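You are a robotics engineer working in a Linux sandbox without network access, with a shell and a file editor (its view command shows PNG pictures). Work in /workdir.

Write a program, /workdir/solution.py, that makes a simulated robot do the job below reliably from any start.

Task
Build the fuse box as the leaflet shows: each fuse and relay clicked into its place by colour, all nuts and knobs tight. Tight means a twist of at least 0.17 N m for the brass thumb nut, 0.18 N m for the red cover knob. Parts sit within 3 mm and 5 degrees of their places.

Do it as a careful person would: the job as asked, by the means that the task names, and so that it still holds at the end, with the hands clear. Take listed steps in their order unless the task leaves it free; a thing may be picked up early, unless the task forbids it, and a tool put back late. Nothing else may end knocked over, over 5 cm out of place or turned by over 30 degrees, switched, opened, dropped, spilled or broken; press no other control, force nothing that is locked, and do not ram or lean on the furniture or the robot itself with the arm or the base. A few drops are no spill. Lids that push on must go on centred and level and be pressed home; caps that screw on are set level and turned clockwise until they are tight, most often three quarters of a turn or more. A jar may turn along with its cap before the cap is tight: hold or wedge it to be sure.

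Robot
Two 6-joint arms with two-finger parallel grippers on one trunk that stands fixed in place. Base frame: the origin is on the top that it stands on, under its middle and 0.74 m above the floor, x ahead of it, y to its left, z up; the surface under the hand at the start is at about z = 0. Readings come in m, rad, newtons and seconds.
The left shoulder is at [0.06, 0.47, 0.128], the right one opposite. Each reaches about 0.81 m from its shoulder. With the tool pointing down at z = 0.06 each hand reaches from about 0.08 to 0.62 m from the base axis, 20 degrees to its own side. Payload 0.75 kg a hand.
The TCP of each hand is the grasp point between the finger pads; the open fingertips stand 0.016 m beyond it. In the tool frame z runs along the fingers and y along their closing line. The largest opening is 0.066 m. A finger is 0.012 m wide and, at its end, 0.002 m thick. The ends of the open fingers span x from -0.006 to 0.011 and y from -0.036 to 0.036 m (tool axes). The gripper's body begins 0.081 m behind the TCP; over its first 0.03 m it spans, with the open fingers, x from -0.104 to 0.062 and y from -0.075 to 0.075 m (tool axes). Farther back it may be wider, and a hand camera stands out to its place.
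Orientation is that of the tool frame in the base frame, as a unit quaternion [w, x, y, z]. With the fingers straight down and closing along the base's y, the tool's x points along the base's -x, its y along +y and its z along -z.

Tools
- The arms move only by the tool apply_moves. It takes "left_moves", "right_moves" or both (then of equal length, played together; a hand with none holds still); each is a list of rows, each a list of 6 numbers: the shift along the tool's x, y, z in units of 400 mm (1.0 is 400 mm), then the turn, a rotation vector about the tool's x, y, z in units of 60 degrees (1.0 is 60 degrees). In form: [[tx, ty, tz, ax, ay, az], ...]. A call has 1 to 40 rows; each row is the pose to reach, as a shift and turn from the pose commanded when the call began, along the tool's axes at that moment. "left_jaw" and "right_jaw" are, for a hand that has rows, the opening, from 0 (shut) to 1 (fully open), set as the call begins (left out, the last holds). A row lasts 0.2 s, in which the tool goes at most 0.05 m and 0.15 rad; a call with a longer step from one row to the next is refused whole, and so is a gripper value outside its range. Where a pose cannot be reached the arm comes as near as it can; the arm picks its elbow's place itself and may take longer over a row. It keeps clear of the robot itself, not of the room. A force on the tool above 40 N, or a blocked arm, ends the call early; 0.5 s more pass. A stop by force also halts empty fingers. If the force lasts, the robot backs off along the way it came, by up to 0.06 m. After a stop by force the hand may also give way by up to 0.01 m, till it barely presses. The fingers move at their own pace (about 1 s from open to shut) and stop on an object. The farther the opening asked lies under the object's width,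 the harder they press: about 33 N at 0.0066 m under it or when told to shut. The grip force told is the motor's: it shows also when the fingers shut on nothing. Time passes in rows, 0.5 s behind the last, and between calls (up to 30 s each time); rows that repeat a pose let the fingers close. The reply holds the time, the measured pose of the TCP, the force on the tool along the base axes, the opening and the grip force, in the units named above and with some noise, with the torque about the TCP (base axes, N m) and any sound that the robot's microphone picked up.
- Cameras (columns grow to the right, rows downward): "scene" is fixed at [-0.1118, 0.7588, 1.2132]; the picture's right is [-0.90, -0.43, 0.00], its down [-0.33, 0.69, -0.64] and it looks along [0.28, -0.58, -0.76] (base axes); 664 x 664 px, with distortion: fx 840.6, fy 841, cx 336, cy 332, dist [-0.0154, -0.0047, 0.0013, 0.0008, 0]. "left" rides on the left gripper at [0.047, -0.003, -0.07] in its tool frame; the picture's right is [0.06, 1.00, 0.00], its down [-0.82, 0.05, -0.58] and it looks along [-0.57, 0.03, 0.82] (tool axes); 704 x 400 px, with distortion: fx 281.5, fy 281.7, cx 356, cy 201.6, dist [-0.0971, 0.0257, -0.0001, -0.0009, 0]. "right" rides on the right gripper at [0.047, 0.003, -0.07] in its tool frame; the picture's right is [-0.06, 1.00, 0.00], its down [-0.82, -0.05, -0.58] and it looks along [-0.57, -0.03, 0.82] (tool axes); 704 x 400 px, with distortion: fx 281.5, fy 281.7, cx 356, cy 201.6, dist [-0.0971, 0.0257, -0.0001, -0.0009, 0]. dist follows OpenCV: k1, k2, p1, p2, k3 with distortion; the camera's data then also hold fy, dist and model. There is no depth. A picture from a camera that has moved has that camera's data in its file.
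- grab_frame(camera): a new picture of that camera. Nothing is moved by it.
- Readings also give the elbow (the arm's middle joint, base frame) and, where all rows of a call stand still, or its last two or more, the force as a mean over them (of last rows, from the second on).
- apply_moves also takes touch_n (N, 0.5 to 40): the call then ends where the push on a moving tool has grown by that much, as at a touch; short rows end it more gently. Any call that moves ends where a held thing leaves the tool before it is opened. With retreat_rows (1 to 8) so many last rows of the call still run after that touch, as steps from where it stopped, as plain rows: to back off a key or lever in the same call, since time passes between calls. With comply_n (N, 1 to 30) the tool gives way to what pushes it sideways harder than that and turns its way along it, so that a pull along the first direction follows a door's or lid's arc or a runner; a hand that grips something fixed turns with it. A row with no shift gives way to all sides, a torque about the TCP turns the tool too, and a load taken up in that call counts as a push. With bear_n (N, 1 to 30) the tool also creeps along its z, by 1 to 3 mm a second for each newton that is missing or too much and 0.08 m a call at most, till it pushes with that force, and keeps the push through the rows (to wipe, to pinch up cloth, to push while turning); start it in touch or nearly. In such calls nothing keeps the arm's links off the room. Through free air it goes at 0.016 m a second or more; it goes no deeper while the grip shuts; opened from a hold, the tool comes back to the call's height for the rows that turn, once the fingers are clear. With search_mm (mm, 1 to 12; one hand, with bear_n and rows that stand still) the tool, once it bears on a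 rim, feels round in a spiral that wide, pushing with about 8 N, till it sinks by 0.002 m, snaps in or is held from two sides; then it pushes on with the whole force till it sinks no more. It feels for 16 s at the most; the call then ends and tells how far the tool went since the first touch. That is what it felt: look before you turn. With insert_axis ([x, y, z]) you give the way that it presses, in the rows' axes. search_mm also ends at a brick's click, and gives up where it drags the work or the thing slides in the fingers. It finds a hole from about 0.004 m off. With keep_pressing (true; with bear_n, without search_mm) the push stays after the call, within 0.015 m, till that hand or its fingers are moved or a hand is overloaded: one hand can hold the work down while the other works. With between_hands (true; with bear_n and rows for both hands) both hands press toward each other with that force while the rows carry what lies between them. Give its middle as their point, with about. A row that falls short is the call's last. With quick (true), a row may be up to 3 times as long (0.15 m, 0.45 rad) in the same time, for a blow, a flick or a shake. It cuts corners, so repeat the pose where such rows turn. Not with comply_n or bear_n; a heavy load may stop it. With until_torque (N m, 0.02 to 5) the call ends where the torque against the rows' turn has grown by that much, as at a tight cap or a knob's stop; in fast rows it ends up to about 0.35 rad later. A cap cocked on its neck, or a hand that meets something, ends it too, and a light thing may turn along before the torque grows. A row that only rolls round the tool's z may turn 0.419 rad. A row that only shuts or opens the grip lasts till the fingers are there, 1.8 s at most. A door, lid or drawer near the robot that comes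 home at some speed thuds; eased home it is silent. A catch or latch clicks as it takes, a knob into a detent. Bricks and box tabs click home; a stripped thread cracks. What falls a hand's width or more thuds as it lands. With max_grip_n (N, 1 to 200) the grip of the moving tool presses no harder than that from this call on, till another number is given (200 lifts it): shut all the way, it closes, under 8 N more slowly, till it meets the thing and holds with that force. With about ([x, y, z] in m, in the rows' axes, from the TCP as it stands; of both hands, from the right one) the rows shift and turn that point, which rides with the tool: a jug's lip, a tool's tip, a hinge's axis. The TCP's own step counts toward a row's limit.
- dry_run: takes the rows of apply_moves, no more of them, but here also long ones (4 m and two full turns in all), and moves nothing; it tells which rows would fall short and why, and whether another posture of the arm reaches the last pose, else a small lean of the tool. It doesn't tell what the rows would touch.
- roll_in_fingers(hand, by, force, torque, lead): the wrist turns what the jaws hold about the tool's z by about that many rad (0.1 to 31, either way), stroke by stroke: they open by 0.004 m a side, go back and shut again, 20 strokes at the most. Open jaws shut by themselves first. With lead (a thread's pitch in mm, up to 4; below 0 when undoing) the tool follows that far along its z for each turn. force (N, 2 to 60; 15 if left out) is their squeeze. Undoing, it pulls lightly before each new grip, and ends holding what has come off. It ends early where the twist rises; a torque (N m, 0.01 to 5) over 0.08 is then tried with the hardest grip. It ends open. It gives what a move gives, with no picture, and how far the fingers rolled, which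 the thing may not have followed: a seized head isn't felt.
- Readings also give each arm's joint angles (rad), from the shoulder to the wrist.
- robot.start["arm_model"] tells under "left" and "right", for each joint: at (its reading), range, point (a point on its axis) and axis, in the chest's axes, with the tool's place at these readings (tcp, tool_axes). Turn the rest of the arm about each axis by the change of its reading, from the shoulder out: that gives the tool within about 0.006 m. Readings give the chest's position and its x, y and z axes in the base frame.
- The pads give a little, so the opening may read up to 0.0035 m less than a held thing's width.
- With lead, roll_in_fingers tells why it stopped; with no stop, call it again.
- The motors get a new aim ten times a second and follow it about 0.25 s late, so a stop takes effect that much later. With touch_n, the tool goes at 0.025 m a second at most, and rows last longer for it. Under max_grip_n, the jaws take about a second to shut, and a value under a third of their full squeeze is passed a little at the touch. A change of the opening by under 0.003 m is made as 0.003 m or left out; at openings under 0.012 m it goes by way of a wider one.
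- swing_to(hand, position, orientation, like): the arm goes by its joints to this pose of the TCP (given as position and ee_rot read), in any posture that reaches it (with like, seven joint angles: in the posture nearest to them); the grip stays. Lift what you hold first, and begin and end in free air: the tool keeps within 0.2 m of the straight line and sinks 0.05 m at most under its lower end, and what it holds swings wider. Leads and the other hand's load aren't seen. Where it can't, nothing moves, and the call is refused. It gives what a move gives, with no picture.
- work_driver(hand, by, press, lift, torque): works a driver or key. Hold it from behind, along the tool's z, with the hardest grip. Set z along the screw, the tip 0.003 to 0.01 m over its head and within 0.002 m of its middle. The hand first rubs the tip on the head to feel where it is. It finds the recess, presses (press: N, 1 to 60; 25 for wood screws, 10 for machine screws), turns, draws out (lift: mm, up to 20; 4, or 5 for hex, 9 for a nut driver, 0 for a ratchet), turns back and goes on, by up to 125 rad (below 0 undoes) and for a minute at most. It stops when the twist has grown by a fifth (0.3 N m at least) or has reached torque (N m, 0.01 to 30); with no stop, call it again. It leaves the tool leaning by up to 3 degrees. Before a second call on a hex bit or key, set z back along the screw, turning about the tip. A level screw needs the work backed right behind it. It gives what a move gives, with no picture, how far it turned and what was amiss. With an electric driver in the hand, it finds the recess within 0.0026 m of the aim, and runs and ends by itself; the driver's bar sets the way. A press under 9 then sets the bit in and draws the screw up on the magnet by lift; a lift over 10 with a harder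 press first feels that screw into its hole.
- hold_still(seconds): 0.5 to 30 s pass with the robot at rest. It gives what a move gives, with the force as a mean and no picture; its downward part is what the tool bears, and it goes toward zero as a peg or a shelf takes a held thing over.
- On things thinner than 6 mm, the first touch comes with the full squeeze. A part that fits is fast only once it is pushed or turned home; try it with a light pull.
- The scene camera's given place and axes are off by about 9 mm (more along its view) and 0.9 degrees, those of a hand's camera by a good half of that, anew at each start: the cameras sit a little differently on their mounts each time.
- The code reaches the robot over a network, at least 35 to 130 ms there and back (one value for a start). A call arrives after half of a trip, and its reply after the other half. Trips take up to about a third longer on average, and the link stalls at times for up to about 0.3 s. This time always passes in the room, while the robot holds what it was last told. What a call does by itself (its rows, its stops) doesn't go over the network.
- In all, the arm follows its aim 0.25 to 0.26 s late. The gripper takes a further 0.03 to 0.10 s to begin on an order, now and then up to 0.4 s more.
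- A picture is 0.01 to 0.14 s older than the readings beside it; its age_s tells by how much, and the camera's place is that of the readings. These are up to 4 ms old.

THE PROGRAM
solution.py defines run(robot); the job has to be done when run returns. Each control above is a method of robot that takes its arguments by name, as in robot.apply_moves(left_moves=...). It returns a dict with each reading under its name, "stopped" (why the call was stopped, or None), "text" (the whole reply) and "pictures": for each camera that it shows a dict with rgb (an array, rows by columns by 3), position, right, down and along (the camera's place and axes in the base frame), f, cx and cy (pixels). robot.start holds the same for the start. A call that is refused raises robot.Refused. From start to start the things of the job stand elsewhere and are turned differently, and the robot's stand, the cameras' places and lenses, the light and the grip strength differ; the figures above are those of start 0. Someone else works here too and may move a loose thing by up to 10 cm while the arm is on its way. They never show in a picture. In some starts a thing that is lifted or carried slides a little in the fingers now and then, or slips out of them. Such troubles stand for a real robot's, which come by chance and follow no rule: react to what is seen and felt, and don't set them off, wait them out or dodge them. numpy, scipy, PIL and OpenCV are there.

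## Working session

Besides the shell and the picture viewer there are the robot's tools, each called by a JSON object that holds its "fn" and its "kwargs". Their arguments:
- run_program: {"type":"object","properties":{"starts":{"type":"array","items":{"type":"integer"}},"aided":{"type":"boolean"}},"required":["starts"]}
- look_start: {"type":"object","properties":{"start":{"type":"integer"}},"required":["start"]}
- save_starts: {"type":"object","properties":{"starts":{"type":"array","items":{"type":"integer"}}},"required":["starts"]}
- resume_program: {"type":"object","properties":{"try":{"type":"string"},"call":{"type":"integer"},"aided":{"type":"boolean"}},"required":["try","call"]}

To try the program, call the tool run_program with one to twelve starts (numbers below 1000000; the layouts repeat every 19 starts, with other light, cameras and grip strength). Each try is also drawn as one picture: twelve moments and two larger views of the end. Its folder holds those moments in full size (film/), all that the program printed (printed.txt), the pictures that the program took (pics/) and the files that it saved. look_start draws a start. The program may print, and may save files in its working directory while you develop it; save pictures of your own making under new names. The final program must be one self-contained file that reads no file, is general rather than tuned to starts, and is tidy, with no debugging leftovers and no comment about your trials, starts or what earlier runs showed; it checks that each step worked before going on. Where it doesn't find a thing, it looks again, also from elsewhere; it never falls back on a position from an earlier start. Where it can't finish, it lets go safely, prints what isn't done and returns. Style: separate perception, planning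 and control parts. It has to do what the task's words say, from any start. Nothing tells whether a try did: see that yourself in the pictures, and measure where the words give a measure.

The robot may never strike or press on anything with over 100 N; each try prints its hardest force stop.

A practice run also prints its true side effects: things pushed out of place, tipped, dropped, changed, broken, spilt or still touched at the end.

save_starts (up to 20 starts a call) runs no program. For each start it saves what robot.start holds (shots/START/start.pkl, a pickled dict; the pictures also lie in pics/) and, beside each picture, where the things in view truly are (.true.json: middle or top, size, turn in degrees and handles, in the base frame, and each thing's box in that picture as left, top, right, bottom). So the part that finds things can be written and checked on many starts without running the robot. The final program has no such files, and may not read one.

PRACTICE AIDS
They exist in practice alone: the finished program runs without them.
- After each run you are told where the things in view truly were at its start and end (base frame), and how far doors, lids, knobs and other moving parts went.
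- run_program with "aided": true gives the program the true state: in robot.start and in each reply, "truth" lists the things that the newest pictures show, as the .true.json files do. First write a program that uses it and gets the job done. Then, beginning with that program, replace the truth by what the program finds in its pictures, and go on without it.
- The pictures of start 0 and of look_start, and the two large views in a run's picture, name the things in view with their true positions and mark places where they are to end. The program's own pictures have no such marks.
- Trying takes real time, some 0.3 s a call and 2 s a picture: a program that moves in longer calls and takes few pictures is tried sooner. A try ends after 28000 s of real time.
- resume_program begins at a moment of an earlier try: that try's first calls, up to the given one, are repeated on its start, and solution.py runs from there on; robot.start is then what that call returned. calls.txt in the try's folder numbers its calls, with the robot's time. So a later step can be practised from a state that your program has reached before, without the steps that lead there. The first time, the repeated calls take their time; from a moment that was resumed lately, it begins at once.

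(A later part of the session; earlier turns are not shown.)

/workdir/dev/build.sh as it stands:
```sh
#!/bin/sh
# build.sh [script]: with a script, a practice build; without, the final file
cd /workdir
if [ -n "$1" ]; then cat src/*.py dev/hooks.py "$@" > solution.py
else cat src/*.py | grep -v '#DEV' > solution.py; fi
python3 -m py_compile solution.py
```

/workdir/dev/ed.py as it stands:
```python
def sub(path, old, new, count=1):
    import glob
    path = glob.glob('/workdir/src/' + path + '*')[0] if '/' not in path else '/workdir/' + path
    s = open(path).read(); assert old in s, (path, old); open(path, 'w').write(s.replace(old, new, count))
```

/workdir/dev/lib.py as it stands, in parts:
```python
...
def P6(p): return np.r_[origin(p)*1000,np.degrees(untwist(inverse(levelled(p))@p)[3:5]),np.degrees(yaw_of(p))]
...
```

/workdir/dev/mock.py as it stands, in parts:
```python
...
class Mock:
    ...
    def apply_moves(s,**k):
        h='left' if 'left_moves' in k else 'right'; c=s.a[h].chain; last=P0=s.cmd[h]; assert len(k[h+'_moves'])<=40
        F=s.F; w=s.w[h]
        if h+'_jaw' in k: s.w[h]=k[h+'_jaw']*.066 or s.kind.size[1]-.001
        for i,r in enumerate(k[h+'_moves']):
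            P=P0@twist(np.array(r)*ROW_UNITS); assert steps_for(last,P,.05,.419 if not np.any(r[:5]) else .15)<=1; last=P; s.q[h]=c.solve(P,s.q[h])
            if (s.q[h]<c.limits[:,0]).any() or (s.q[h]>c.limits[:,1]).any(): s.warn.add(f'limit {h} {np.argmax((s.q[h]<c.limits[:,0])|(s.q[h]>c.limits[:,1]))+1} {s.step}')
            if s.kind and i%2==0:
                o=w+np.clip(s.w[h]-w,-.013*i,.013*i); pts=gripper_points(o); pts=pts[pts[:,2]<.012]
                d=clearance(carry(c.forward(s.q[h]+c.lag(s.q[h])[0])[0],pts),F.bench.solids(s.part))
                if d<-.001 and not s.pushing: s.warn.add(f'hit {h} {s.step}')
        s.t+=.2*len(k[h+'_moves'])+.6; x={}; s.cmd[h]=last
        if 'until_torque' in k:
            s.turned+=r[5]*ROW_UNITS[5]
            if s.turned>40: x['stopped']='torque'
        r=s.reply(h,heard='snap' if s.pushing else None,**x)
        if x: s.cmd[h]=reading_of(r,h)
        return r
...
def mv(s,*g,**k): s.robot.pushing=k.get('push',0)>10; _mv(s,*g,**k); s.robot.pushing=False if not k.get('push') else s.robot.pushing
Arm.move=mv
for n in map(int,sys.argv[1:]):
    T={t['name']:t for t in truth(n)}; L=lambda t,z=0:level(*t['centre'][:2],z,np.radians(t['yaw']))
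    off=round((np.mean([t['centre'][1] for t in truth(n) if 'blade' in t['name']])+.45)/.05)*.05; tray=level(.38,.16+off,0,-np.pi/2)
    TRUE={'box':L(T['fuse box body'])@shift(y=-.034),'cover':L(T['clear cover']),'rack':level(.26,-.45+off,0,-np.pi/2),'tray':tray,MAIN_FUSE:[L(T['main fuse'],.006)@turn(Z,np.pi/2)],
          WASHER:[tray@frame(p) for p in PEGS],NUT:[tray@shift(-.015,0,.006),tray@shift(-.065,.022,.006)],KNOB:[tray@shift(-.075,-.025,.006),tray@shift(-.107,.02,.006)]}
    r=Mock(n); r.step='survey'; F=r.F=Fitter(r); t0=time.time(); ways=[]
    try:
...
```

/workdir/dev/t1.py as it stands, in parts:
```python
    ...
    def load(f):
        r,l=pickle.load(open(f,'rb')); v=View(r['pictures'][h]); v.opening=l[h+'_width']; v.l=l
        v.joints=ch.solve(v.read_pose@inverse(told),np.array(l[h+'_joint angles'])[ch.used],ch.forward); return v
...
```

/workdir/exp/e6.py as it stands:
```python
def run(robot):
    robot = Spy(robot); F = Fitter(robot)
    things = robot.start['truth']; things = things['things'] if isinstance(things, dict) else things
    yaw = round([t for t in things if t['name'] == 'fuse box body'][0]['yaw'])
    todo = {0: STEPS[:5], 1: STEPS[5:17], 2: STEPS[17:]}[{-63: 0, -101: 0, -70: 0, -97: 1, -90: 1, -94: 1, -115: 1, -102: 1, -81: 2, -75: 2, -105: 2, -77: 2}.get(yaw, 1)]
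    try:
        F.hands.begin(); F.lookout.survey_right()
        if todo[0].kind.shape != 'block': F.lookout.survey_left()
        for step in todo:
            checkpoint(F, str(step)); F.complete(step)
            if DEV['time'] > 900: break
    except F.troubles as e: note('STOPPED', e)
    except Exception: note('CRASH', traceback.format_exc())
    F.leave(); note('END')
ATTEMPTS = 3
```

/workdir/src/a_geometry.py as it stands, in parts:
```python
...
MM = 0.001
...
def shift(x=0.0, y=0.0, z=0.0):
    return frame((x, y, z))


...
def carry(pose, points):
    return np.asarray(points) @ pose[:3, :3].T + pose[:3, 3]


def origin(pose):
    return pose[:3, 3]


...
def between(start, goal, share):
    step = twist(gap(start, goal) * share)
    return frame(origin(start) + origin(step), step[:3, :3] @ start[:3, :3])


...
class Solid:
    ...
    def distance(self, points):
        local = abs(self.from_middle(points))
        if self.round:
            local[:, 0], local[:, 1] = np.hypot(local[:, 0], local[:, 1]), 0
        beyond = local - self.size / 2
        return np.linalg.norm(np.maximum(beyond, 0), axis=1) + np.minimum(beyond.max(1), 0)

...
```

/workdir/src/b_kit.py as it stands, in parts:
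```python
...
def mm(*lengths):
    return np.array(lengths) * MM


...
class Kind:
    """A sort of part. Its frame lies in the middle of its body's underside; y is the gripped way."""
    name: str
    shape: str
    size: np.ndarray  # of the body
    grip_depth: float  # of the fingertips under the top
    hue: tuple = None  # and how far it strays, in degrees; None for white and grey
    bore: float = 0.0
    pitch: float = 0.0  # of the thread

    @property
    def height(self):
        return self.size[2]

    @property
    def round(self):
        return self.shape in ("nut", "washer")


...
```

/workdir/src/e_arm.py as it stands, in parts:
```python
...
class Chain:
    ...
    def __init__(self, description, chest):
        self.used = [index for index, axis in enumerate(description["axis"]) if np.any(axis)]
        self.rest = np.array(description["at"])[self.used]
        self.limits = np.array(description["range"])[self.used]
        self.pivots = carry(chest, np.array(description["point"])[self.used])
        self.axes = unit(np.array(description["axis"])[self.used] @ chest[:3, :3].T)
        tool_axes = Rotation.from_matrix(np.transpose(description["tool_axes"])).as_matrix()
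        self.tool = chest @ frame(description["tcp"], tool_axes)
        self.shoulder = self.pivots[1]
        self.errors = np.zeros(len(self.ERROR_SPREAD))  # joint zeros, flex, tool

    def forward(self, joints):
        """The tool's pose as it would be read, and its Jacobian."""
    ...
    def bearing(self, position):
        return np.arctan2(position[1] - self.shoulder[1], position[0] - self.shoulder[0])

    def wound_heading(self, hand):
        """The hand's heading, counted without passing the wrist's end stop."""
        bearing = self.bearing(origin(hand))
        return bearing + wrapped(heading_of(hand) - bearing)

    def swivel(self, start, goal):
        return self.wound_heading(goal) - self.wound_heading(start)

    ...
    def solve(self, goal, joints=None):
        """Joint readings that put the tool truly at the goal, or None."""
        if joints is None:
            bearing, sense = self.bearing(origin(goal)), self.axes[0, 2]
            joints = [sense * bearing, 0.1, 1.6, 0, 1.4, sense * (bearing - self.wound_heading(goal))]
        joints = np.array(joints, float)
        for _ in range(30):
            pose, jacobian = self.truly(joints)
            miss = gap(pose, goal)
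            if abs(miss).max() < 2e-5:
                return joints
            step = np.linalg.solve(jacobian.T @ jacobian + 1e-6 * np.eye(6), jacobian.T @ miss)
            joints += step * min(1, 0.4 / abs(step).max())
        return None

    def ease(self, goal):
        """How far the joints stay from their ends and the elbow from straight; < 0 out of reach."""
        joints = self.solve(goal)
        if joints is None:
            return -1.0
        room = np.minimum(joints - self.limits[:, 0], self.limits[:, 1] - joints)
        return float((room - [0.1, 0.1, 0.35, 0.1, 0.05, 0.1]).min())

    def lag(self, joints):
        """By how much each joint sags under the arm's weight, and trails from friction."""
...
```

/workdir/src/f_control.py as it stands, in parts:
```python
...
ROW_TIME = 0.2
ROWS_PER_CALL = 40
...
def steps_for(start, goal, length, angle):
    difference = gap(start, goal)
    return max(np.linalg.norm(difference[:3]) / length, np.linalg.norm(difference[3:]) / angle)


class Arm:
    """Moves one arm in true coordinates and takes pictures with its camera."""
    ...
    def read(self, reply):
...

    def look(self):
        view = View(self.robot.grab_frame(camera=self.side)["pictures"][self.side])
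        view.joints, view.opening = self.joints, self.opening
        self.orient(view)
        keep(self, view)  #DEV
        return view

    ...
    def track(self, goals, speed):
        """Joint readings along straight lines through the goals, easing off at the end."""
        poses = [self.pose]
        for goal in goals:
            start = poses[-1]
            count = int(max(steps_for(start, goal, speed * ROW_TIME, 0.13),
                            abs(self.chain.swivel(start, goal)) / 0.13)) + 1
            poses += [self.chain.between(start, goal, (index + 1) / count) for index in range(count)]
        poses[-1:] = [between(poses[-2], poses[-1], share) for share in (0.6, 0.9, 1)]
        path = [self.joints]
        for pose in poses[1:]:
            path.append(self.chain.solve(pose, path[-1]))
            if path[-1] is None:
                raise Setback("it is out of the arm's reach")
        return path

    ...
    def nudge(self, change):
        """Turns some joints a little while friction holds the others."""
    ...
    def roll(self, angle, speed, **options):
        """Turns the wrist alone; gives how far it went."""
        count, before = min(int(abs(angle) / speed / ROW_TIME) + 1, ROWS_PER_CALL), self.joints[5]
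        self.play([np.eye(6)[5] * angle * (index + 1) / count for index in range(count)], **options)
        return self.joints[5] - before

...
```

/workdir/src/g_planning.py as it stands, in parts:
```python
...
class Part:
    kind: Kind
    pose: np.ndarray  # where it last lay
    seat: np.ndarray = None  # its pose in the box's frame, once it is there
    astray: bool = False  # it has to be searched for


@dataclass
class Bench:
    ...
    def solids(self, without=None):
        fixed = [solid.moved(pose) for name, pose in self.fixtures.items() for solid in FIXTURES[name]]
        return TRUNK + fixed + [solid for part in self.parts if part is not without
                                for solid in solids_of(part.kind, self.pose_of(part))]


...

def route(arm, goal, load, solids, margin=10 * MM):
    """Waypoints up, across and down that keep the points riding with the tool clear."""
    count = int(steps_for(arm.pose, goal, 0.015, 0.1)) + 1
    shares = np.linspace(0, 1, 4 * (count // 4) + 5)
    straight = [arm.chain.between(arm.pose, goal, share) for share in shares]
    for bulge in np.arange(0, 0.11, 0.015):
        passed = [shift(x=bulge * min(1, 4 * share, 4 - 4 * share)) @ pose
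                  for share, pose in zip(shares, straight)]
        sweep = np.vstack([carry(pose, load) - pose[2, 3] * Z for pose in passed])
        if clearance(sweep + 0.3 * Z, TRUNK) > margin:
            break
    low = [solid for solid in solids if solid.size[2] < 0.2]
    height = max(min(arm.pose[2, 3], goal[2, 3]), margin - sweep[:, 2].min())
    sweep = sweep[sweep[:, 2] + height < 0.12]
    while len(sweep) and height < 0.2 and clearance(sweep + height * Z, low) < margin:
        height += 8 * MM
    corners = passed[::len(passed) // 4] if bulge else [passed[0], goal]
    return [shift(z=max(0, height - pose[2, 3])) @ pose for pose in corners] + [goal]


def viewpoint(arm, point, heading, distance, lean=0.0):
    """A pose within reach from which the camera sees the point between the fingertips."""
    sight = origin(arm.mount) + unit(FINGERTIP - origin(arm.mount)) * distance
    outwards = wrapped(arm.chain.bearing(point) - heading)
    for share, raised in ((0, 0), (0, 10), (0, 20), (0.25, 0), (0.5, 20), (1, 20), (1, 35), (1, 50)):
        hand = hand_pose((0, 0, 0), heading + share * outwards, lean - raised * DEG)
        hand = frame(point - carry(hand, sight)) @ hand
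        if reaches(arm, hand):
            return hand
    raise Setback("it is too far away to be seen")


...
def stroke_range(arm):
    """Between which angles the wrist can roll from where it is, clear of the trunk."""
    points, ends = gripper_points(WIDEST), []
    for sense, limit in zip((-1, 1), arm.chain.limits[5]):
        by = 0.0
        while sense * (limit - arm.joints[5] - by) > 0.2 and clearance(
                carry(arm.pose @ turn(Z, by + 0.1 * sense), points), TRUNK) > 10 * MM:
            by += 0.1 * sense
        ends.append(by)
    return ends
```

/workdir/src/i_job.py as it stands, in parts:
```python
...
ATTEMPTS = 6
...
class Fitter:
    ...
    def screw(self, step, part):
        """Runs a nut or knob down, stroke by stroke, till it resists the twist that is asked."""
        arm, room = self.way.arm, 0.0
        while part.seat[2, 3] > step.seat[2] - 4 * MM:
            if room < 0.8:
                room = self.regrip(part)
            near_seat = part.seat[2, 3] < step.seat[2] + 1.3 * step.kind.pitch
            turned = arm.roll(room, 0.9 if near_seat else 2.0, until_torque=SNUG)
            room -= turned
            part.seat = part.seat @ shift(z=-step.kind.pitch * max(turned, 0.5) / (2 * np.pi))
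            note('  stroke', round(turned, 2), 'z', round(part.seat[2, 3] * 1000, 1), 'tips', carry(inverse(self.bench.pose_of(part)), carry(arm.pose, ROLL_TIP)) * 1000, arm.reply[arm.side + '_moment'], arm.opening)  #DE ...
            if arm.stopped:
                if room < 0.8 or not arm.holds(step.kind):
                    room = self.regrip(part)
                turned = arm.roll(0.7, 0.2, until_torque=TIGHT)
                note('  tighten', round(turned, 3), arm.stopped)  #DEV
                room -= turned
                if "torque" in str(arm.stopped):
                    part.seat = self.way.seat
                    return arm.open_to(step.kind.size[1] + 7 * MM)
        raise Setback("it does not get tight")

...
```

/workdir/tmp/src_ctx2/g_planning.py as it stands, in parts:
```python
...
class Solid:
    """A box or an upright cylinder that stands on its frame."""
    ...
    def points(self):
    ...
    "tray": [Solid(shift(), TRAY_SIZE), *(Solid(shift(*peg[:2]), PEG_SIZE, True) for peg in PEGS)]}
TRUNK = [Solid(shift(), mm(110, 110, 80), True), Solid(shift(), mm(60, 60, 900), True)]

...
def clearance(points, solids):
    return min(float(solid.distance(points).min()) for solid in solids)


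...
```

```bash
cd /workdir; cat src/d_models.py; cat dev/lib.py; python3 - <<'E'
import pickle,glob
s=pickle.load(open('shots/2/start.pkl','rb'))
for h in('left','right'):
    m=s['arm_model'][h]
    print(h,m['axis'],m['range'],m['tool_axes'])
E
```

```text
# ======================================================================================
# Perception: the things of the job
# ======================================================================================

WHITE_LINE = line_of(brightness, 2.5, 12)
RED_LINE = line_of(redness, 4, 10)


def finger_edges(opening):
    edges = []
    for side, (ends, shares, outward) in product((-1, 1), (
            (FINGER_BACK, np.linspace(0.3, 0.95, 14), X),
            (FINGER_END, np.linspace(0.25, 0.75, 5), -Y),
            (FINGER_FRONT, np.linspace(0.05, 0.9, 20), -Y))):
        start, end = (ends + Y * opening / 2) * [1, side, 1]
        rows = np.ones((len(shares), 1))
        edges.append(Edge(start + shares[:, None] * (end - start), rows * unit(end - start),
                          rows * outward * [1, side, 1], dark_inside, 0.4))
    return [joined(edges)]


def hide_fingers(view):
    knuckle = 0.75 * FINGER_BACK[0] + 0.25 * FINGER_BACK[1]
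    outline = np.array([knuckle, FINGER_BACK[1], *FINGER_END, FINGER_FRONT[1],
                        FINGER_FRONT[1] + [-0.01, 0, -0.025], FINGER_FRONT[1] + [0, 0.1, -0.025],
                        knuckle + 0.08 * Y])
    view.clear[:] = 1
    for side in (-1, 1):
        view.hide(view.hand, (outline + Y * view.opening / 2) * [1, side, 1])


def find_mount(views, told):
    """The camera's pose on the tool, from where the fingers show; None if they do not."""
    spread = spread_of(5, 5, 0.3, 0.3)

    def fits_from(mount):
        fits = []
        for view in views:
            view.pose, view.clear[:] = np.eye(4), 1
            edges = [edge.moved(inverse(mount)) for edge in finger_edges(view.opening)]
            fits.append(fit_model([view], lambda eye: edges, np.eye(4), spread))
        return [fit for fit in fits if abs(untwist(fit.pose)[3:]).max() < 1.3 * DEG]

    best = max(fits_from(told), key=lambda fit: fit.matched, default=Fit(np.eye(4)))
    rough = told @ frame(-origin(best.pose))
    spread[:3] = 1.2 * MM
    good = [fit for fit in fits_from(rough) if fit.share > 0.75]
    if len(good) < 3:
        return None
    prior = np.diag(spread ** -2)
    weights = [np.linalg.inv(fit.covariance) for fit in good]
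    change = np.linalg.solve(sum(weights) - (len(good) - 1) * prior,
                             sum(w @ untwist(fit.pose) for w, fit in zip(weights, good)))
    return rough @ inverse(twist(change))


def slab_edges(size, eye, spacing, noise):
    """The rim of a slab's top, and the foot of each wall that faces the eye."""
    rim = polygon(rectangle(0, 0, size[2], *size[:2]), spacing, any_step, noise)
    facing = ((eye - rim.points) * np.cross(rim.along, Z)).sum(1) > 0
    walls = joined([rim.only(facing), rim.only(facing).moved(shift(z=-size[2]))])
    walls.noise = 1.7 * noise
    return [rim.only(~facing), walls]


def socket_marks(grown=0.0):
    return [rectangle(*place, BOX_TOP, *(size + grown))
            for places, size in ((FUSE_SOCKETS, FUSE_MARK), (RELAY_SOCKETS, RELAY_MARK))
            for place in places]


BOX_EDGES = [joined([polygon(mark, 5 * MM, WHITE_LINE, 0.5) for mark in socket_marks()]),
             polygon(rectangle(0, 0, BOX_TOP, *BOX_SIZE[:2]), 10 * MM, any_step, 1.5)]


def box_model(eye):
    return BOX_EDGES


def propose_box(view, middle, span, yaws, scales):
    lines = cv2.morphologyEx(brightness(view.rgb), cv2.MORPH_TOPHAT, np.ones((7, 7)))
    patches = [(mark, weight) for weight in (1, -1) for mark in socket_marks(weight * 1.5 * MM)]
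    poses = propose(view, np.minimum(lines, 60), patches, np.r_[middle[:2], BOX_TOP], span, yaws, scales)
    return [pose @ shift(z=-BOX_TOP) for pose in poses]


def outline_strength(kind):
    if kind.hue is None or kind is RELAYS["blue"]:
        return any_step
    return colour_inside(tinted(*kind.hue))


def block_edges(kind, eye):
    outline = hull_from(eye, bevelled_box(kind.size))
    top = polygon(rectangle(0, 0, kind.height - 0.6 * MM, *(kind.size[:2] - MM)), 3 * MM, any_step, 2)
    facing = ((eye - top.points) * np.cross(top.along, Z)).sum(1) > 10 * MM
    return [polygon(outline, 2.2 * MM, outline_strength(kind)), top.only(facing & (eye[2] > kind.height))]


def strap_edges(kind, eye):
    body, top = hull_from(eye, bevelled_box(kind.size, bevel=1.4 * MM)), STRAP_FOOT + STRAP_SIZE[2]
    strap = polygon(hull_from(eye, bevelled_box(STRAP_SIZE, STRAP_FOOT, 0)), 3 * MM, any_step)
    holes = [circle(np.r_[y, 0, top - 0.3 * MM], kind.bore / 2, any_step, count=12) for _, y in STUDS]
    return [polygon(body, 3 * MM, outline_strength(kind), 1.5),
            joined([strap.only(abs(strap.points[:, 0]) > 18 * MM), *holes])]


def nut_edges(kind, eye):
    radius, strength = kind.size[0] / 2 - 0.15 * MM, outline_strength(kind)
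    top, foot = circle(kind.height * Z, radius, strength), circle(0 * Z, radius, strength, 1.5)
    near = top.outward @ eye > radius
    near_top = circle(kind.height * Z, radius, any_step, 1.5).only(top.outward @ eye > 2.5 * radius)
    bore = circle(kind.height * Z, kind.bore / 2, any_step, 0.7, 16)
    return [top.only(~near), foot.only(near), near_top, bore]


def washer_edges(kind, eye):
    return [circle(kind.height * Z, kind.size[0] / 2, any_step, count=32),
            circle(kind.height * Z, kind.bore / 2, any_step, count=16)]


def cover_edges(kind, eye):
    gasket = rectangle(0, 0, GASKET_SIZE[2], *GASKET_SIZE[:2])
    handle = hull_from(eye, bevelled_box(HANDLE_SIZE, LID_SIZE[2]))
    return [polygon(gasket, 6 * MM, RED_LINE), polygon(handle, 3 * MM, any_step)]


def model_of(kind):
    return partial({"block": block_edges, "strap": strap_edges, "nut": nut_edges,
                    "washer": washer_edges, "cover": cover_edges}[kind.shape], kind)


def assembly_model(mounted, held):
    """The box with the parts on it, less what they and a held one hide; all as (kind, pose)."""
    screens = [solids_of(kind, pose)[kind is COVER:] for kind, pose in mounted + held]
    pins = [(place, size, low) for places, size, low in (
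        (STUDS, STUD_SIZE, 42 * MM), (POSTS, POST_SIZE, 65 * MM), (POSTS, PILLAR_SIZE, 40 * MM))
        for place in places]

    def model(eye):
        sides = joined([flanks(eye, place, size[0] / 2, low, size[2], any_step, 0.7)
                        for place, size, low in pins])
        edges = [edge.unhidden(sum(screens, []), eye) for edge in (*BOX_EDGES, sides)]
        for index, (kind, pose) in enumerate(mounted):
            if kind.shape in ("block", "strap"):
                others = sum(screens[:index] + screens[index + 1:], [Solid(shift(), BOX_SIZE)])
                outline = model_of(kind)(carry(inverse(pose), eye))[0]
                edges.append(replace(outline, noise=2.0).moved(pose).unhidden(others, eye))
        return edges
    return model


def rack_model(eye):
    slots = [(slot, FUSES["red"]) for slot in FUSE_SLOTS] + [(slot, RELAYS["blue"]) for slot in RELAY_SLOTS]
    blocks = [polygon(hull_from(eye, slot + bevelled_box(kind.size)), 6 * MM, any_step)
              for slot, kind in slots]
    return [*slab_edges(RACK_SIZE, eye, 5 * MM, 1), joined(blocks)]


def tray_model(eye):
    pins = [circle(np.r_[peg[:2], PEG_SIZE[2]], 2.4 * MM, any_step, 2, 12) for peg in PEGS]
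    return [*slab_edges(TRAY_SIZE, eye, 5 * MM, 1), joined(pins)]


def propose_plate(view, size, middle, span, yaws, scales):
    patches = [(rectangle(0, 0, 0, *(size[:2] + margin)), weight)
               for margin, weight in ((14 * MM, -1), (0, 2), (-14 * MM, -1))]
    paleness = -np.minimum(abs(chroma(view.rgb)), 0.3).astype(np.float32)
    poses = propose(view, paleness, patches, np.r_[middle[:2], size[2]], span, yaws, scales, 2.5 * MM)
    return [pose @ shift(z=-size[2]) for pose in poses]


def propose_cover(view, middle, span, yaws, scales):
    lines = cv2.morphologyEx(redness(view.rgb), cv2.MORPH_TOPHAT, np.ones((9, 9)))
    patches = [(rectangle(0, 0, 0, *(GASKET_SIZE[:2] + 4 * MM * weight)), weight) for weight in (1, -1)]
    return propose(view, np.minimum(lines, 25), patches, middle, span, yaws, scales, 2.5 * MM)


def sort_by_colour(views, poses, kinds):
    """Which of the kinds of block stands at each of the poses."""
    top = np.array(list(product((-0.25, 0.25), (-0.4, -0.25, 0.25, 0.4), [1]))) * kinds[0].size
    colours = np.array([np.median(np.vstack([view.colours(pose, top) for view in views]), 0)
                        for pose in poses])
    lightness = brightness(colours) / brightness(colours).max()

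    def mismatch(kind):
        if kind.hue is None:
            return abs(chroma(colours)) + abs(lightness - (1 if kind is RELAYS["white"] else 0.8))
        return abs(chroma(colours) - 0.5 * np.exp(1j * kind.hue[0] * DEG))

    costs = np.nan_to_num([mismatch(kind) for kind in kinds]).T ** 2
    return [kinds[index] for index in linear_sum_assignment(costs)[1]]


def coloured_spots(view, kind):
    """Pixels in the middle of the larger patches of a kind's colour."""
    likeness = tinted(*kind.hue)(view.rgb) * view.clear
    mask = cv2.morphologyEx((likeness > 0.5).astype(np.uint8), cv2.MORPH_OPEN, np.ones((5, 5)))
    _, _, stats, middles = cv2.connectedComponentsWithStats(mask)
    areas = stats[1:, cv2.CC_STAT_AREA]
    return [middles[1 + index] for index in np.argsort(-areas)[:8] if areas[index] > 100]


def propose_washers(view, middle, span):
    shade = np.log(brightness(view.rgb) + 20)
    steepness = np.hypot(cv2.Sobel(shade, -1, 1, 0), cv2.Sobel(shade, -1, 0, 1))
    patches = [(spokes(24) * (diameter / 2 + weight * 0.7 * MM), weight)
               for diameter in (WASHER.size[0], WASHER.bore) for weight in (1, -1)]
    poses = propose(view, np.minimum(steepness, 0.25), patches, middle + WASHER.height * Z, span,
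                    [0.0], cell=0.7 * MM, count=8)
    return [pose @ shift(z=-WASHER.height) for pose in poses]


def washers_at_pegs(tray):
    """Poses of a washer that lies on a peg's shoulder or leans against it."""
    leaning = shift(*mm(12, 0, -3.7)) @ turn(Y, 34 * DEG)
    return [tray @ frame(peg) @ stance for peg in PEGS
            for stance in [shift()] + [turn(Z, angle * DEG) @ leaning for angle in range(0, 360, 20)]]


import glob,pickle,json,sys,time
for _f in sorted(glob.glob('/workdir/src/*.py')): exec(compile(open(_f).read(),_f,'exec'))
np.set_printoptions(precision=2,suppress=True,linewidth=170)
def qpose(l,h):
    q=l[h+'_ee_rot']; return frame(l[h+'_position'],Rotation.from_quat([q[1],q[2],q[3],q[0]]).as_matrix())
def start_of(s): return pickle.load(open(f'/workdir/shots/{s}/start.pkl','rb'))
def truth(s): return json.load(open(f'/workdir/shots/{s%19}/pics/000_scene.true.json'))['things']
def P6(p): return np.r_[origin(p)*1000,np.degrees(untwist(inverse(levelled(p))@p)[3:5]),np.degrees(yaw_of(p))]
def draw(view,items,scale=2,crop=None):
    im=(255*(view.rgb[:,:,::-1]/255)**0.7*(0.6+0.4*view.clear[...,None])).astype(np.uint8)
    im=cv2.resize(im,None,fx=scale,fy=scale,interpolation=cv2.INTER_CUBIC); allp=[]
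    for k,(model,pose) in enumerate(items):
        for e in model(origin(inverse(pose)@view.pose)):
            for p in view.project(pose,e.points):
                p=(p+0.5)*scale-0.5; allp.append(p); cv2.circle(im,(int(p[0]*4),int(p[1]*4)),4,[(0,255,0),(255,0,255),(0,255,255)][k%3],-1,cv2.LINE_AA,2)
    if crop:
        c=np.mean(allp,0); im=cv2.getRectSubPix(im,crop,(float(np.clip(c[0],0,im.shape[1])),float(np.clip(c[1],0,im.shape[0]))))
    return im[::-1,::-1].copy()
def sheet(ims,cols,name='/workdir/tmp/a.png'):
    ims=list(ims)
    while len(ims)%cols: ims.append(np.zeros_like(ims[0]))
    cv2.imwrite(name,np.vstack([np.hstack(ims[k:k+cols]) for k in range(0,len(ims),cols)]))
def records(f):
    out=[]
    with open(f,'rb') as h:
        while True:
            try: out.append(pickle.load(h))
            except EOFError: return out
def rundir(r):
    return r if '/' in r else sorted(glob.glob(f'/workdir/runs/*{r}'))[-1]
def load_view(r,rec):
    f=sorted(g for g in glob.glob(rundir(r)+'/pics/*.png') if '/000_' not in g and 'scene' not in g)
    f=sorted(f,key=lambda g:int(g.split('/')[-1].split('_')[0]))[rec['index']-1+(1 if rec.get('resumed') else 0)]
    p=json.load(open(f[:-4]+'.json')); p['rgb']=cv2.imread(f)[:,:,::-1]
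    v=View(p); v.raw=p['rgb']; v.__dict__.update(rec); hide_fingers(v); return v
def views_of(r,idx=None):
    R=records(rundir(r)+'/views.pkl')
    n=len([g for g in glob.glob(rundir(r)+'/pics/*.png') if '/000_' not in g and 'scene' not in g])
    for x in R: x['resumed']=n>len(R)
    return [load_view(r,R[i-1]) for i in (idx if idx is not None else range(1,len(R)+1))]
def cal_views(r,idx):
    Ld,Rd,Lm,Rm,B=pickle.load(open(rundir(r)+'/cal.pkl','rb')); vs=views_of(r,idx)
    for v in vs:
        ch=Chain.__new__(Chain); ch.__dict__=Ld if v.side=='left' else Rd
        v.hand=ch.truly(v.joints)[0]; v.pose=v.hand@(Lm if v.side=='left' else Rm); hide_fingers(v)
    return vs,B
def ortho(v,pose,w,h,cell,grid=0.01):
    xs=np.arange(-w/2,w/2,cell); ys=np.arange(h/2,-h/2,-cell)
    P=np.stack(np.meshgrid(xs,ys,[0.]),-1)[:,:,0]
    im=cv2.remap(np.ascontiguousarray(v.raw[:,:,::-1]),v.project(pose,P).astype(np.float32),None,cv2.INTER_CUBIC)
    im=(255*(im/255.)**0.75).astype(np.uint8)
    for gx in np.arange(-50,50)*grid:
        for gy in np.arange(-50,50)*grid:
            cv2.circle(im,(int(round((gx+w/2)/cell)),int(round((h/2-gy)/cell))),3 if abs(gx)+abs(gy)<1e-9 else 1,(0,255,0),-1)
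    return im
def scatter(sets,title='',size=(340,280),lim=None):
    im=np.full((size[1],size[0],3),255,np.uint8); A=np.vstack([np.c_[x,y] for x,y in sets]); lo,hi=(A.min(0),A.max(0)) if lim is None else map(np.array,lim)
    f=lambda x,y:(int(15+(x-lo[0])/(hi[0]-lo[0]+1e-9)*(size[0]-30)),int(size[1]-15-(y-lo[1])/(hi[1]-lo[1]+1e-9)*(size[1]-45)))
    cv2.line(im,f(lo[0],0),f(hi[0],0),(180,)*3); cv2.line(im,f(0,lo[1]),f(0,hi[1]),(180,)*3); cv2.rectangle(im,f(*lo),f(*hi),(0,0,0))
    for k,(x,y) in enumerate(sets):
        for a,b in zip(x,y): cv2.circle(im,f(a,b),2,[(255,0,0),(0,0,255),(0,160,0),(0,0,0)][k%4],-1)
    cv2.putText(im,f'{title} x{lo[0]:.1f}..{hi[0]:.1f} y{lo[1]:.1f}..{hi[1]:.1f}',(3,15),0,.42,(0,0,0)); return im
left [[0.0, 0.0, -1.0], [0.0029, 1.0, 0.0], [0.0, 0.0, 0.0], [0.0029, 1.0, 0.0], [-0.9971, 0.0029, -0.0758], [0.0027, 1.0, 0.0022], [0.0145, -0.0022, 0.9999]] [[-3.05433, 3.05433], [-1.81514, 1.22173], [0.0, 0.0], [0.03491, 3.10669], [-3.05433, 3.05433], [-1.8326, 2.19911], [-3.05433, 3.05433]] [[-0.9999, -0.0002, 0.0137], [-0.0002, 1.0, 0.0022], [-0.0137, 0.0022, -0.9999]]
right [[0.0, 0.0, 1.0], [-0.0237, 0.9997, 0.0], [0.0, 0.0, 0.0], [-0.0237, 0.9997, 0.0], [0.9948, 0.0236, 0.0988], [-0.0235, 0.9997, -0.0024], [-0.0125, -0.0027, -0.9999]] [[-3.05433, 3.05433], [-1.81514, 1.22173], [0.0, 0.0], [0.03491, 3.10669], [-3.05433, 3.05433], [-1.8326, 2.19911], [-3.05433, 3.05433]] [[-0.9999, 0.0002, 0.0117], [0.0001, 1.0, -0.0027], [-0.0117, -0.0027, -0.9999]]
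```

```bash
cd /workdir/dev; python3 - <<'E'
from ed import sub
sub('e_', "        self.shoulder = self.pivots[1]\n", "        self.shoulder = self.pivots[1]\n        self.sense = np.sign(self.axes[0, 2])  # the left arm's turning joints count backwards\n")
sub('e_', """            bearing, sense = self.bearing(origin(goal)), self.axes[0, 2]
            joints = [sense * bearing, 0.1, 1.6, 0, 1.4, sense * (bearing - self.wound_heading(goal))]""",
"""            bearing = self.bearing(origin(goal))
            roll = bearing - self.wound_heading(goal)
            joints = [self.sense * bearing, 0.1, 1.6, 0, 1.4, self.sense * roll]""")
sub('f_', """        count, before = min(int(abs(angle) / speed / ROW_TIME) + 1, ROWS_PER_CALL), self.joints[5]""",
"""        count, before = min(int(abs(angle) / speed / ROW_TIME) + 1, ROWS_PER_CALL), self.rolled""")
sub('f_', "        return self.joints[5] - before", "        return self.rolled - before")
sub('f_', "    def look(self):", "    @property\n    def rolled(self):\n        return self.chain.sense * self.joints[5]\n\n    def look(self):")
sub('g_p', "limit - arm.joints[5] - by", "limit - arm.rolled - by")
sub('g_p', "    astray: bool = False  # it has to be searched for\n", "    astray: bool = False  # it has to be searched for\n    clicked: bool = False\n")
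E
(OMP_NUM_THREADS=1 python3 mock.py 2 0 1 3 4 5 6 7 8 9 > /tmp/m1.txt 2>&1 &) ; OMP_NUM_THREADS=1 timeout 560 python3 mock.py 15 10 11 12 14 16 17 > /tmp/m2.txt 2>&1; sleep 100; cat /tmp/m1.txt /tmp/m2.txt
```

```text
2 r r r r r r r r r r r r r r r r r l16 l r t 115 [ 54  56 148  28  28  31 133 143] 1227 calls 538 pics 115 cpu 34 []
0 r r r r r r r r r r r r r r r r r r28 r r t 115 [ 53  56 148  28  27  26 154 151] 1253 calls 543 pics 113 cpu 37 []
Traceback (most recent call last):
  File "/workdir/dev/mock.py", line 52, in <module>
    r.kind=st.kind; r.turned=0; r.step=str(st); r.part=F.bench.loose(st.kind)[0]; F.complete(st); ts.append(round(r.t)); ways.append(F.way.arm.side[0]+(str(round(-F.way.lean/DEG)) if F.way.lean else ''))
                                                                                  ~~~~~~~~~~^^^^
  File "/workdir/src/i_job.py", line 32, in complete
    raise Setback(f"gave up on {step}")
Setback: gave up on part 20 (red knob)
part 20 (red knob): it is out of the arm's reach
part 20 (red knob): it is out of the arm's reach
part 20 (red knob): it is out of the arm's reach
part 20 (red knob): it is out of the arm's reach
part 20 (red knob): it is out of the arm's reach
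part 20 (red knob): it is out of the arm's reach
1 r r r r r r r r r r r r r r r r r l16 l t 115 [115, 167, 223, 279, 428, 580, 608, 636, 664, 693, 720, 748, 776, 804, 833, 861, 890, 919, 951, 1075] 1114 calls 479 pics 101 cpu 36 []
3 r r r r r r r r r r r r r r r r r r28 l r t 115 [ 54  56 151  28  28  26 128 145] 1236 calls 533 pics 112 cpu 36 ['hit left part 19 (red knob)']
4 r r r r r r r r r r r r r r r r r l12 l r t 115 [ 53  57 148  28  27  33 133 142] 1228 calls 539 pics 115 cpu 33 []
5 r r r r r r r r r r r r r r r r r l20 l r t 115 [ 53  56 148  28  27  33 124 143] 1221 calls 527 pics 112 cpu 33 []
6 r r r r r r r r r r r r r r r r r r40 l r t 113 [ 54  57 149  28  27  27 129 144] 1226 calls 531 pics 112 cpu 36 ['hit left part 19 (red knob)']
7 r r r r r r r r r r r r r r r r r l4 l r t 115 [ 55  57 158  29  28  31 124 148] 1246 calls 537 pics 112 cpu 34 []
8 r r r r r r r r r r r r r r r r r r24 l r t 113 [ 54  57 151  28  27  27 128 146] 1229 calls 534 pics 112 cpu 33 ['hit left part 19 (red knob)']
9 r r r r r r r r r r r r r r r r r l4 l r t 115 [ 53  55 149  28  27  32 124 146] 1224 calls 534 pics 112 cpu 34 []
15 r r r r r r r r r r r r r r r r r r40 l r t 115 [ 54  56 151  27  28  27 129 145] 1231 calls 531 pics 112 cpu 35 ['hit left part 19 (red knob)']
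10 r r r r r r r r r r r r r r r r r l4 l r t 115 [ 55  57 156  28  27  32 124 146] 1240 calls 536 pics 112 cpu 38 []
11 r r r r r r r r r r r r r r r r r r24 l r t 115 [ 53  57 149  28  27  26 128 144] 1221 calls 527 pics 112 cpu 36 []
12 r r r r r r r r r r r r r r r r r l4 l r t 115 [ 52  56 150  29  28  33 123 144] 1230 calls 533 pics 112 cpu 37 []
14 r r r r r r r r r r r r r r r r r r24 l r t 115 [ 53  56 148  29  27  26 129 143] 1218 calls 528 pics 112 cpu 33 []
16 r r r r r r r r r r r r r r r r r r28 l r t 115 [ 54  57 150  28  27  27 128 146] 1235 calls 534 pics 112 cpu 35 []
17 r r r r r r r r r r r r r r r r r l8 l r t 115 [ 55  56 157  29  27  31 126 149] 1240 calls 537 pics 112 cpu 35 []
```

```bash
cd /workdir/dev; python3 - <<'E'
from ed import sub
sub('dev/mock.py', "if d<-.001 and not s.pushing: s.warn.add(f'hit {h} {s.step}')",
"""if d<-.001 and not s.pushing:
                    W=carry(c.forward(s.q[h]+c.lag(s.q[h])[0])[0],pts); so=min(F.bench.solids(s.part),key=lambda o:o.distance(W).min()); j=so.distance(W).argmin()
                    s.warn.add(f'hit {h} {s.step} {[f.name for f in traceback.extract_stack()[3:-3]]} {(so.size*1000).round()} z{pts[j,2]*1000:.0f} {d*1000:.0f}')""")
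sub('dev/mock.py', "Arm.move=mv", """Arm.move=mv
_tr=Arm.track
def tr(s,goals,speed):
    try: return _tr(s,goals,speed)
    except Setback:
        print([f.name for f in traceback.extract_stack()[1:]],s.side,s.joints,P6(s.pose),[(P6(g),round(s.chain.ease(g),2)) for g in goals]); raise
Arm.track=tr; ATTEMPTS=1""")
E
(OMP_NUM_THREADS=1 python3 mock.py 1 3 > /tmp/m1.txt 2>&1 &) ; OMP_NUM_THREADS=1 timeout 560 python3 mock.py 13 15 > /tmp/m2.txt 2>&1; sleep 20; cat /tmp/m1.txt /tmp/m2.txt
```

```text
Traceback (most recent call last):
  File "/workdir/dev/mock.py", line 60, in <module>
    r.kind=st.kind; r.turned=0; r.step=str(st); r.part=F.bench.loose(st.kind)[0]; F.complete(st); ts.append(round(r.t)); ways.append(F.way.arm.side[0]+(str(round(-F.way.lean/DEG)) if F.way.lean else ''))
                                                                                  ~~~~~~~~~~^^^^
  File "/workdir/src/i_job.py", line 32, in complete
    raise Setback(f"gave up on {step}")
Setback: gave up on part 20 (red knob)
['complete', 'perform', 'fetch', 'take', 'locate', 'view_of', 'travel', 'mv', 'move', 'tr'] right [0.07 0.07 1.61 0.03 1.8  0.08] [ 369.76 -441.81  200.03   -0.   -159.95    0.  ] [(array([ 369.76, -441.81,  200.03,   -0.  , -159.95,    0.  ]), 0.35), (array([ 137.61,   75.08,  113.07,    0.  , -170.  ,   87.  ]), -1.0), (array([ 137.61,   75.08,   65.07,    0.  , -170.  ,   87.  ]), 0.08)]
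part 20 (red knob): it is out of the arm's reach
1 r r r r r r r r r r r r r r r r r l16 l t 115 [115, 167, 223, 279, 428, 580, 608, 636, 664, 693, 720, 748, 776, 804, 833, 861, 890, 919, 951, 1075] 1105 calls 474 pics 101 cpu 32 []
3 r r r r r r r r r r r r r r r r r r28 l r t 115 [ 54  56 151  28  28  26 128 145] 1236 calls 533 pics 112 cpu 31 ["hit left part 19 (red knob) ['screw', 'open_to'] [248. 116.  35.] z10 -2"]
Traceback (most recent call last):
  File "/workdir/dev/mock.py", line 60, in <module>
    r.kind=st.kind; r.turned=0; r.step=str(st); r.part=F.bench.loose(st.kind)[0]; F.complete(st); ts.append(round(r.t)); ways.append(F.way.arm.side[0]+(str(round(-F.way.lean/DEG)) if F.way.lean else ''))
                                                                                  ~~~~~~~~~~^^^^
  File "/workdir/src/i_job.py", line 32, in complete
    raise Setback(f"gave up on {step}")
Setback: gave up on part 6 (grey relay)
['complete', 'perform', 'mount', 'take_aim', 'travel', 'mv', 'move', 'tr'] right [ 0.73  0.02  2.13 -0.    1.   -0.84] [ 294.79 -260.19   62.95  133.95 -119.51   -6.52] [(array([ 294.79, -260.19,  134.95,  133.95, -119.51,   -6.52]), 0.77), (array([ 325.88,   33.77,  134.95,   -0.  , -179.68,   86.  ]), -1.0), (array([ 325.88,   33.77,   76.46,   -0.  , -179.68,   86.  ]), 0.23)]
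part 6 (grey relay): it is out of the arm's reach
13 r r r r r t 115 [115, 169, 225, 282, 440, 602] 618 calls 245 pics 63 cpu 17 ["hit right part 4 (brass nut) ['screw', 'regrip', 'open_to'] [24. 19. 16.] z10 -1", "hit right part 5 (brass nut) ['screw', 'regrip', 'open_to'] [24. 19. 16.] z10 -1"]
15 r r r r r r r r r r r r r r r r r r40 l r t 115 [ 54  56 151  27  28  27 129 145] 1231 calls 531 pics 112 cpu 31 ["hit left part 19 (red knob) ['screw', 'open_to'] [248. 116.  35.] z10 -3", "hit left part 19 (red knob) ['screw', 'regrip', 'open_to'] [248. 116.  35.] z10 -2"]
```

```bash
cd /workdir/dev; python3 - <<'E'
from ed import sub
s=open('../src/g_planning.py').read()
a=s.index('def route('); b=s.index('def viewpoint(')
s=s[:a]+'''def skyline(points, solids, margin):
    """The height of whatever stands under each point or within a margin of it."""
    tops = np.zeros(len(points))
    for solid in solids:
        heights = solid.points()[:, 2]
        near = solid.distance(points * [1, 1, 0] + heights.mean() * Z) < margin
        tops[near] = np.maximum(tops[near], heights.max())
    return tops


def route(arm, goal, load, solids, margin=10 * MM):
    """Waypoints up, across and down that keep the points riding with the tool clear."""
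    shares = np.linspace(0, 1, 2 * int(steps_for(arm.pose, goal, 0.032, 0.12)) + 3)
    straight = [arm.chain.between(arm.pose, goal, share) for share in shares]
    for bulge in np.arange(0, 0.11, 0.015):
        passed = [shift(x=bulge * min(1, 4 * share, 4 - 4 * share)) @ pose
                  for share, pose in zip(shares, straight)]
        sweep = np.vstack([carry(pose, load) for pose in passed])
        if clearance(sweep + 0.3 * Z, [POLE]) > margin:
            break
    tops = skyline(sweep, [solid for solid in solids if solid is not POLE], margin)
    rises = (tops + margin - sweep[:, 2]).reshape(len(passed), -1).max(1)
    lowest = np.array([pose[2, 3] for pose in passed])
    heights = np.maximum(lowest, maximum_filter1d(lowest + rises, 5))
    heights = np.minimum(np.maximum.accumulate(heights), np.maximum.accumulate(heights[::-1])[::-1])
    waypoints = []
    for pose, rise in list(zip(passed, heights - lowest))[::2]:
        while rise > 0 and arm.chain.ease(shift(z=rise) @ pose) < -0.1:
            rise = max(0, rise - 5 * MM)
        waypoints.append(shift(z=rise) @ pose)
    return waypoints + [goal]


'''+s[b:]
open('../src/g_planning.py','w').write(s)
sub('b_','TRUNK = [Solid(shift(), mm(110, 110, 80), True), Solid(shift(), mm(60, 60, 900), True)]','POLE = Solid(shift(), mm(60, 60, 900), True)\nTRUNK = [POLE, Solid(shift(), mm(110, 110, 80), True)]')
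sub('f_','''        """Turns the wrist alone; gives how far it went."""''','''        """Turns the wrist alone; gives how far it went and whether a twist stopped it."""''')
sub('f_','''        return self.rolled - before''','''        outcome = self.rolled - before, "torque" in str(self.stopped)
        if self.stopped:
            self.nudge(np.zeros(6))
        return outcome''')
sub('i_','turned = arm.roll(room, 0.9','turned, snug = arm.roll(room, 0.9')
sub('i_','            if arm.stopped:\n','            if snug:\n')
sub('i_','turned = arm.roll(0.7','turned, tight = arm.roll(0.7')
sub('i_','round(turned, 3), arm.stopped','round(turned, 3), tight')
sub('i_','if "torque" in str(arm.stopped):','if tight:')
sub('f_','''            count = int(max(steps_for(start, goal, speed * ROW_TIME, 0.13),
                            abs(self.chain.swivel(start, goal)) / 0.13)) + 1
            poses += [self.chain.between(start, goal, (index + 1) / count) for index in range(count)]
        poses[-1:] = [between(poses[-2], poses[-1], share) for share in (0.6, 0.9, 1)]''','''            count = int(max(steps_for(start, goal, speed * ROW_TIME, 0.13),
                            abs(self.chain.swivel(start, goal)) / 0.13) + 0.999)
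            poses += [self.chain.between(start, goal, (index + 1) / count) for index in range(count)]
        poses = poses[:-1] or poses
        poses += [between(poses[-1], goals[-1], share) for share in (0.6, 0.9, 1)]''')
E
(OMP_NUM_THREADS=1 python3 mock.py 1 3 2 > /tmp/m1.txt 2>&1 &) ; OMP_NUM_THREADS=1 timeout 560 python3 mock.py 13 15 4 > /tmp/m2.txt 2>&1; sleep 10; cat /tmp/m1.txt /tmp/m2.txt
```

```text
1 r r r r r r r r r r r r r r r r r l16 l r t 112 [ 51  54 149  28  27  31 121 144] 1216 calls 538 pics 112 cpu 34 []
3 r r r r r r r r r r r r r r r r r r28 l r t 111 [ 53  54 151  28  28  25 125 145] 1220 calls 541 pics 112 cpu 33 []
2 r r r r r r r r r r r r r r r r r l16 l r t 112 [ 52  54 149  27  26  31 131 143] 1222 calls 548 pics 115 cpu 31 []
13 r r r r r r r r r r r r r r r r r l4 l r t 111 [ 53  54 153  28  27  30 119 148] 1224 calls 539 pics 112 cpu 33 []
15 r r r r r r r r r r r r r r r r r r40 l r t 112 [ 52  55 151  27  27  26 125 146] 1215 calls 539 pics 112 cpu 31 []
4 r r r r r r r r r r r r r r r r r l12 l r t 112 [ 51  55 149  28  27  32 131 143] 1220 calls 548 pics 115 cpu 33 []
```

```bash
cd /workdir; dev/build.sh exp/e6.py
```

```text
(no output)
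```

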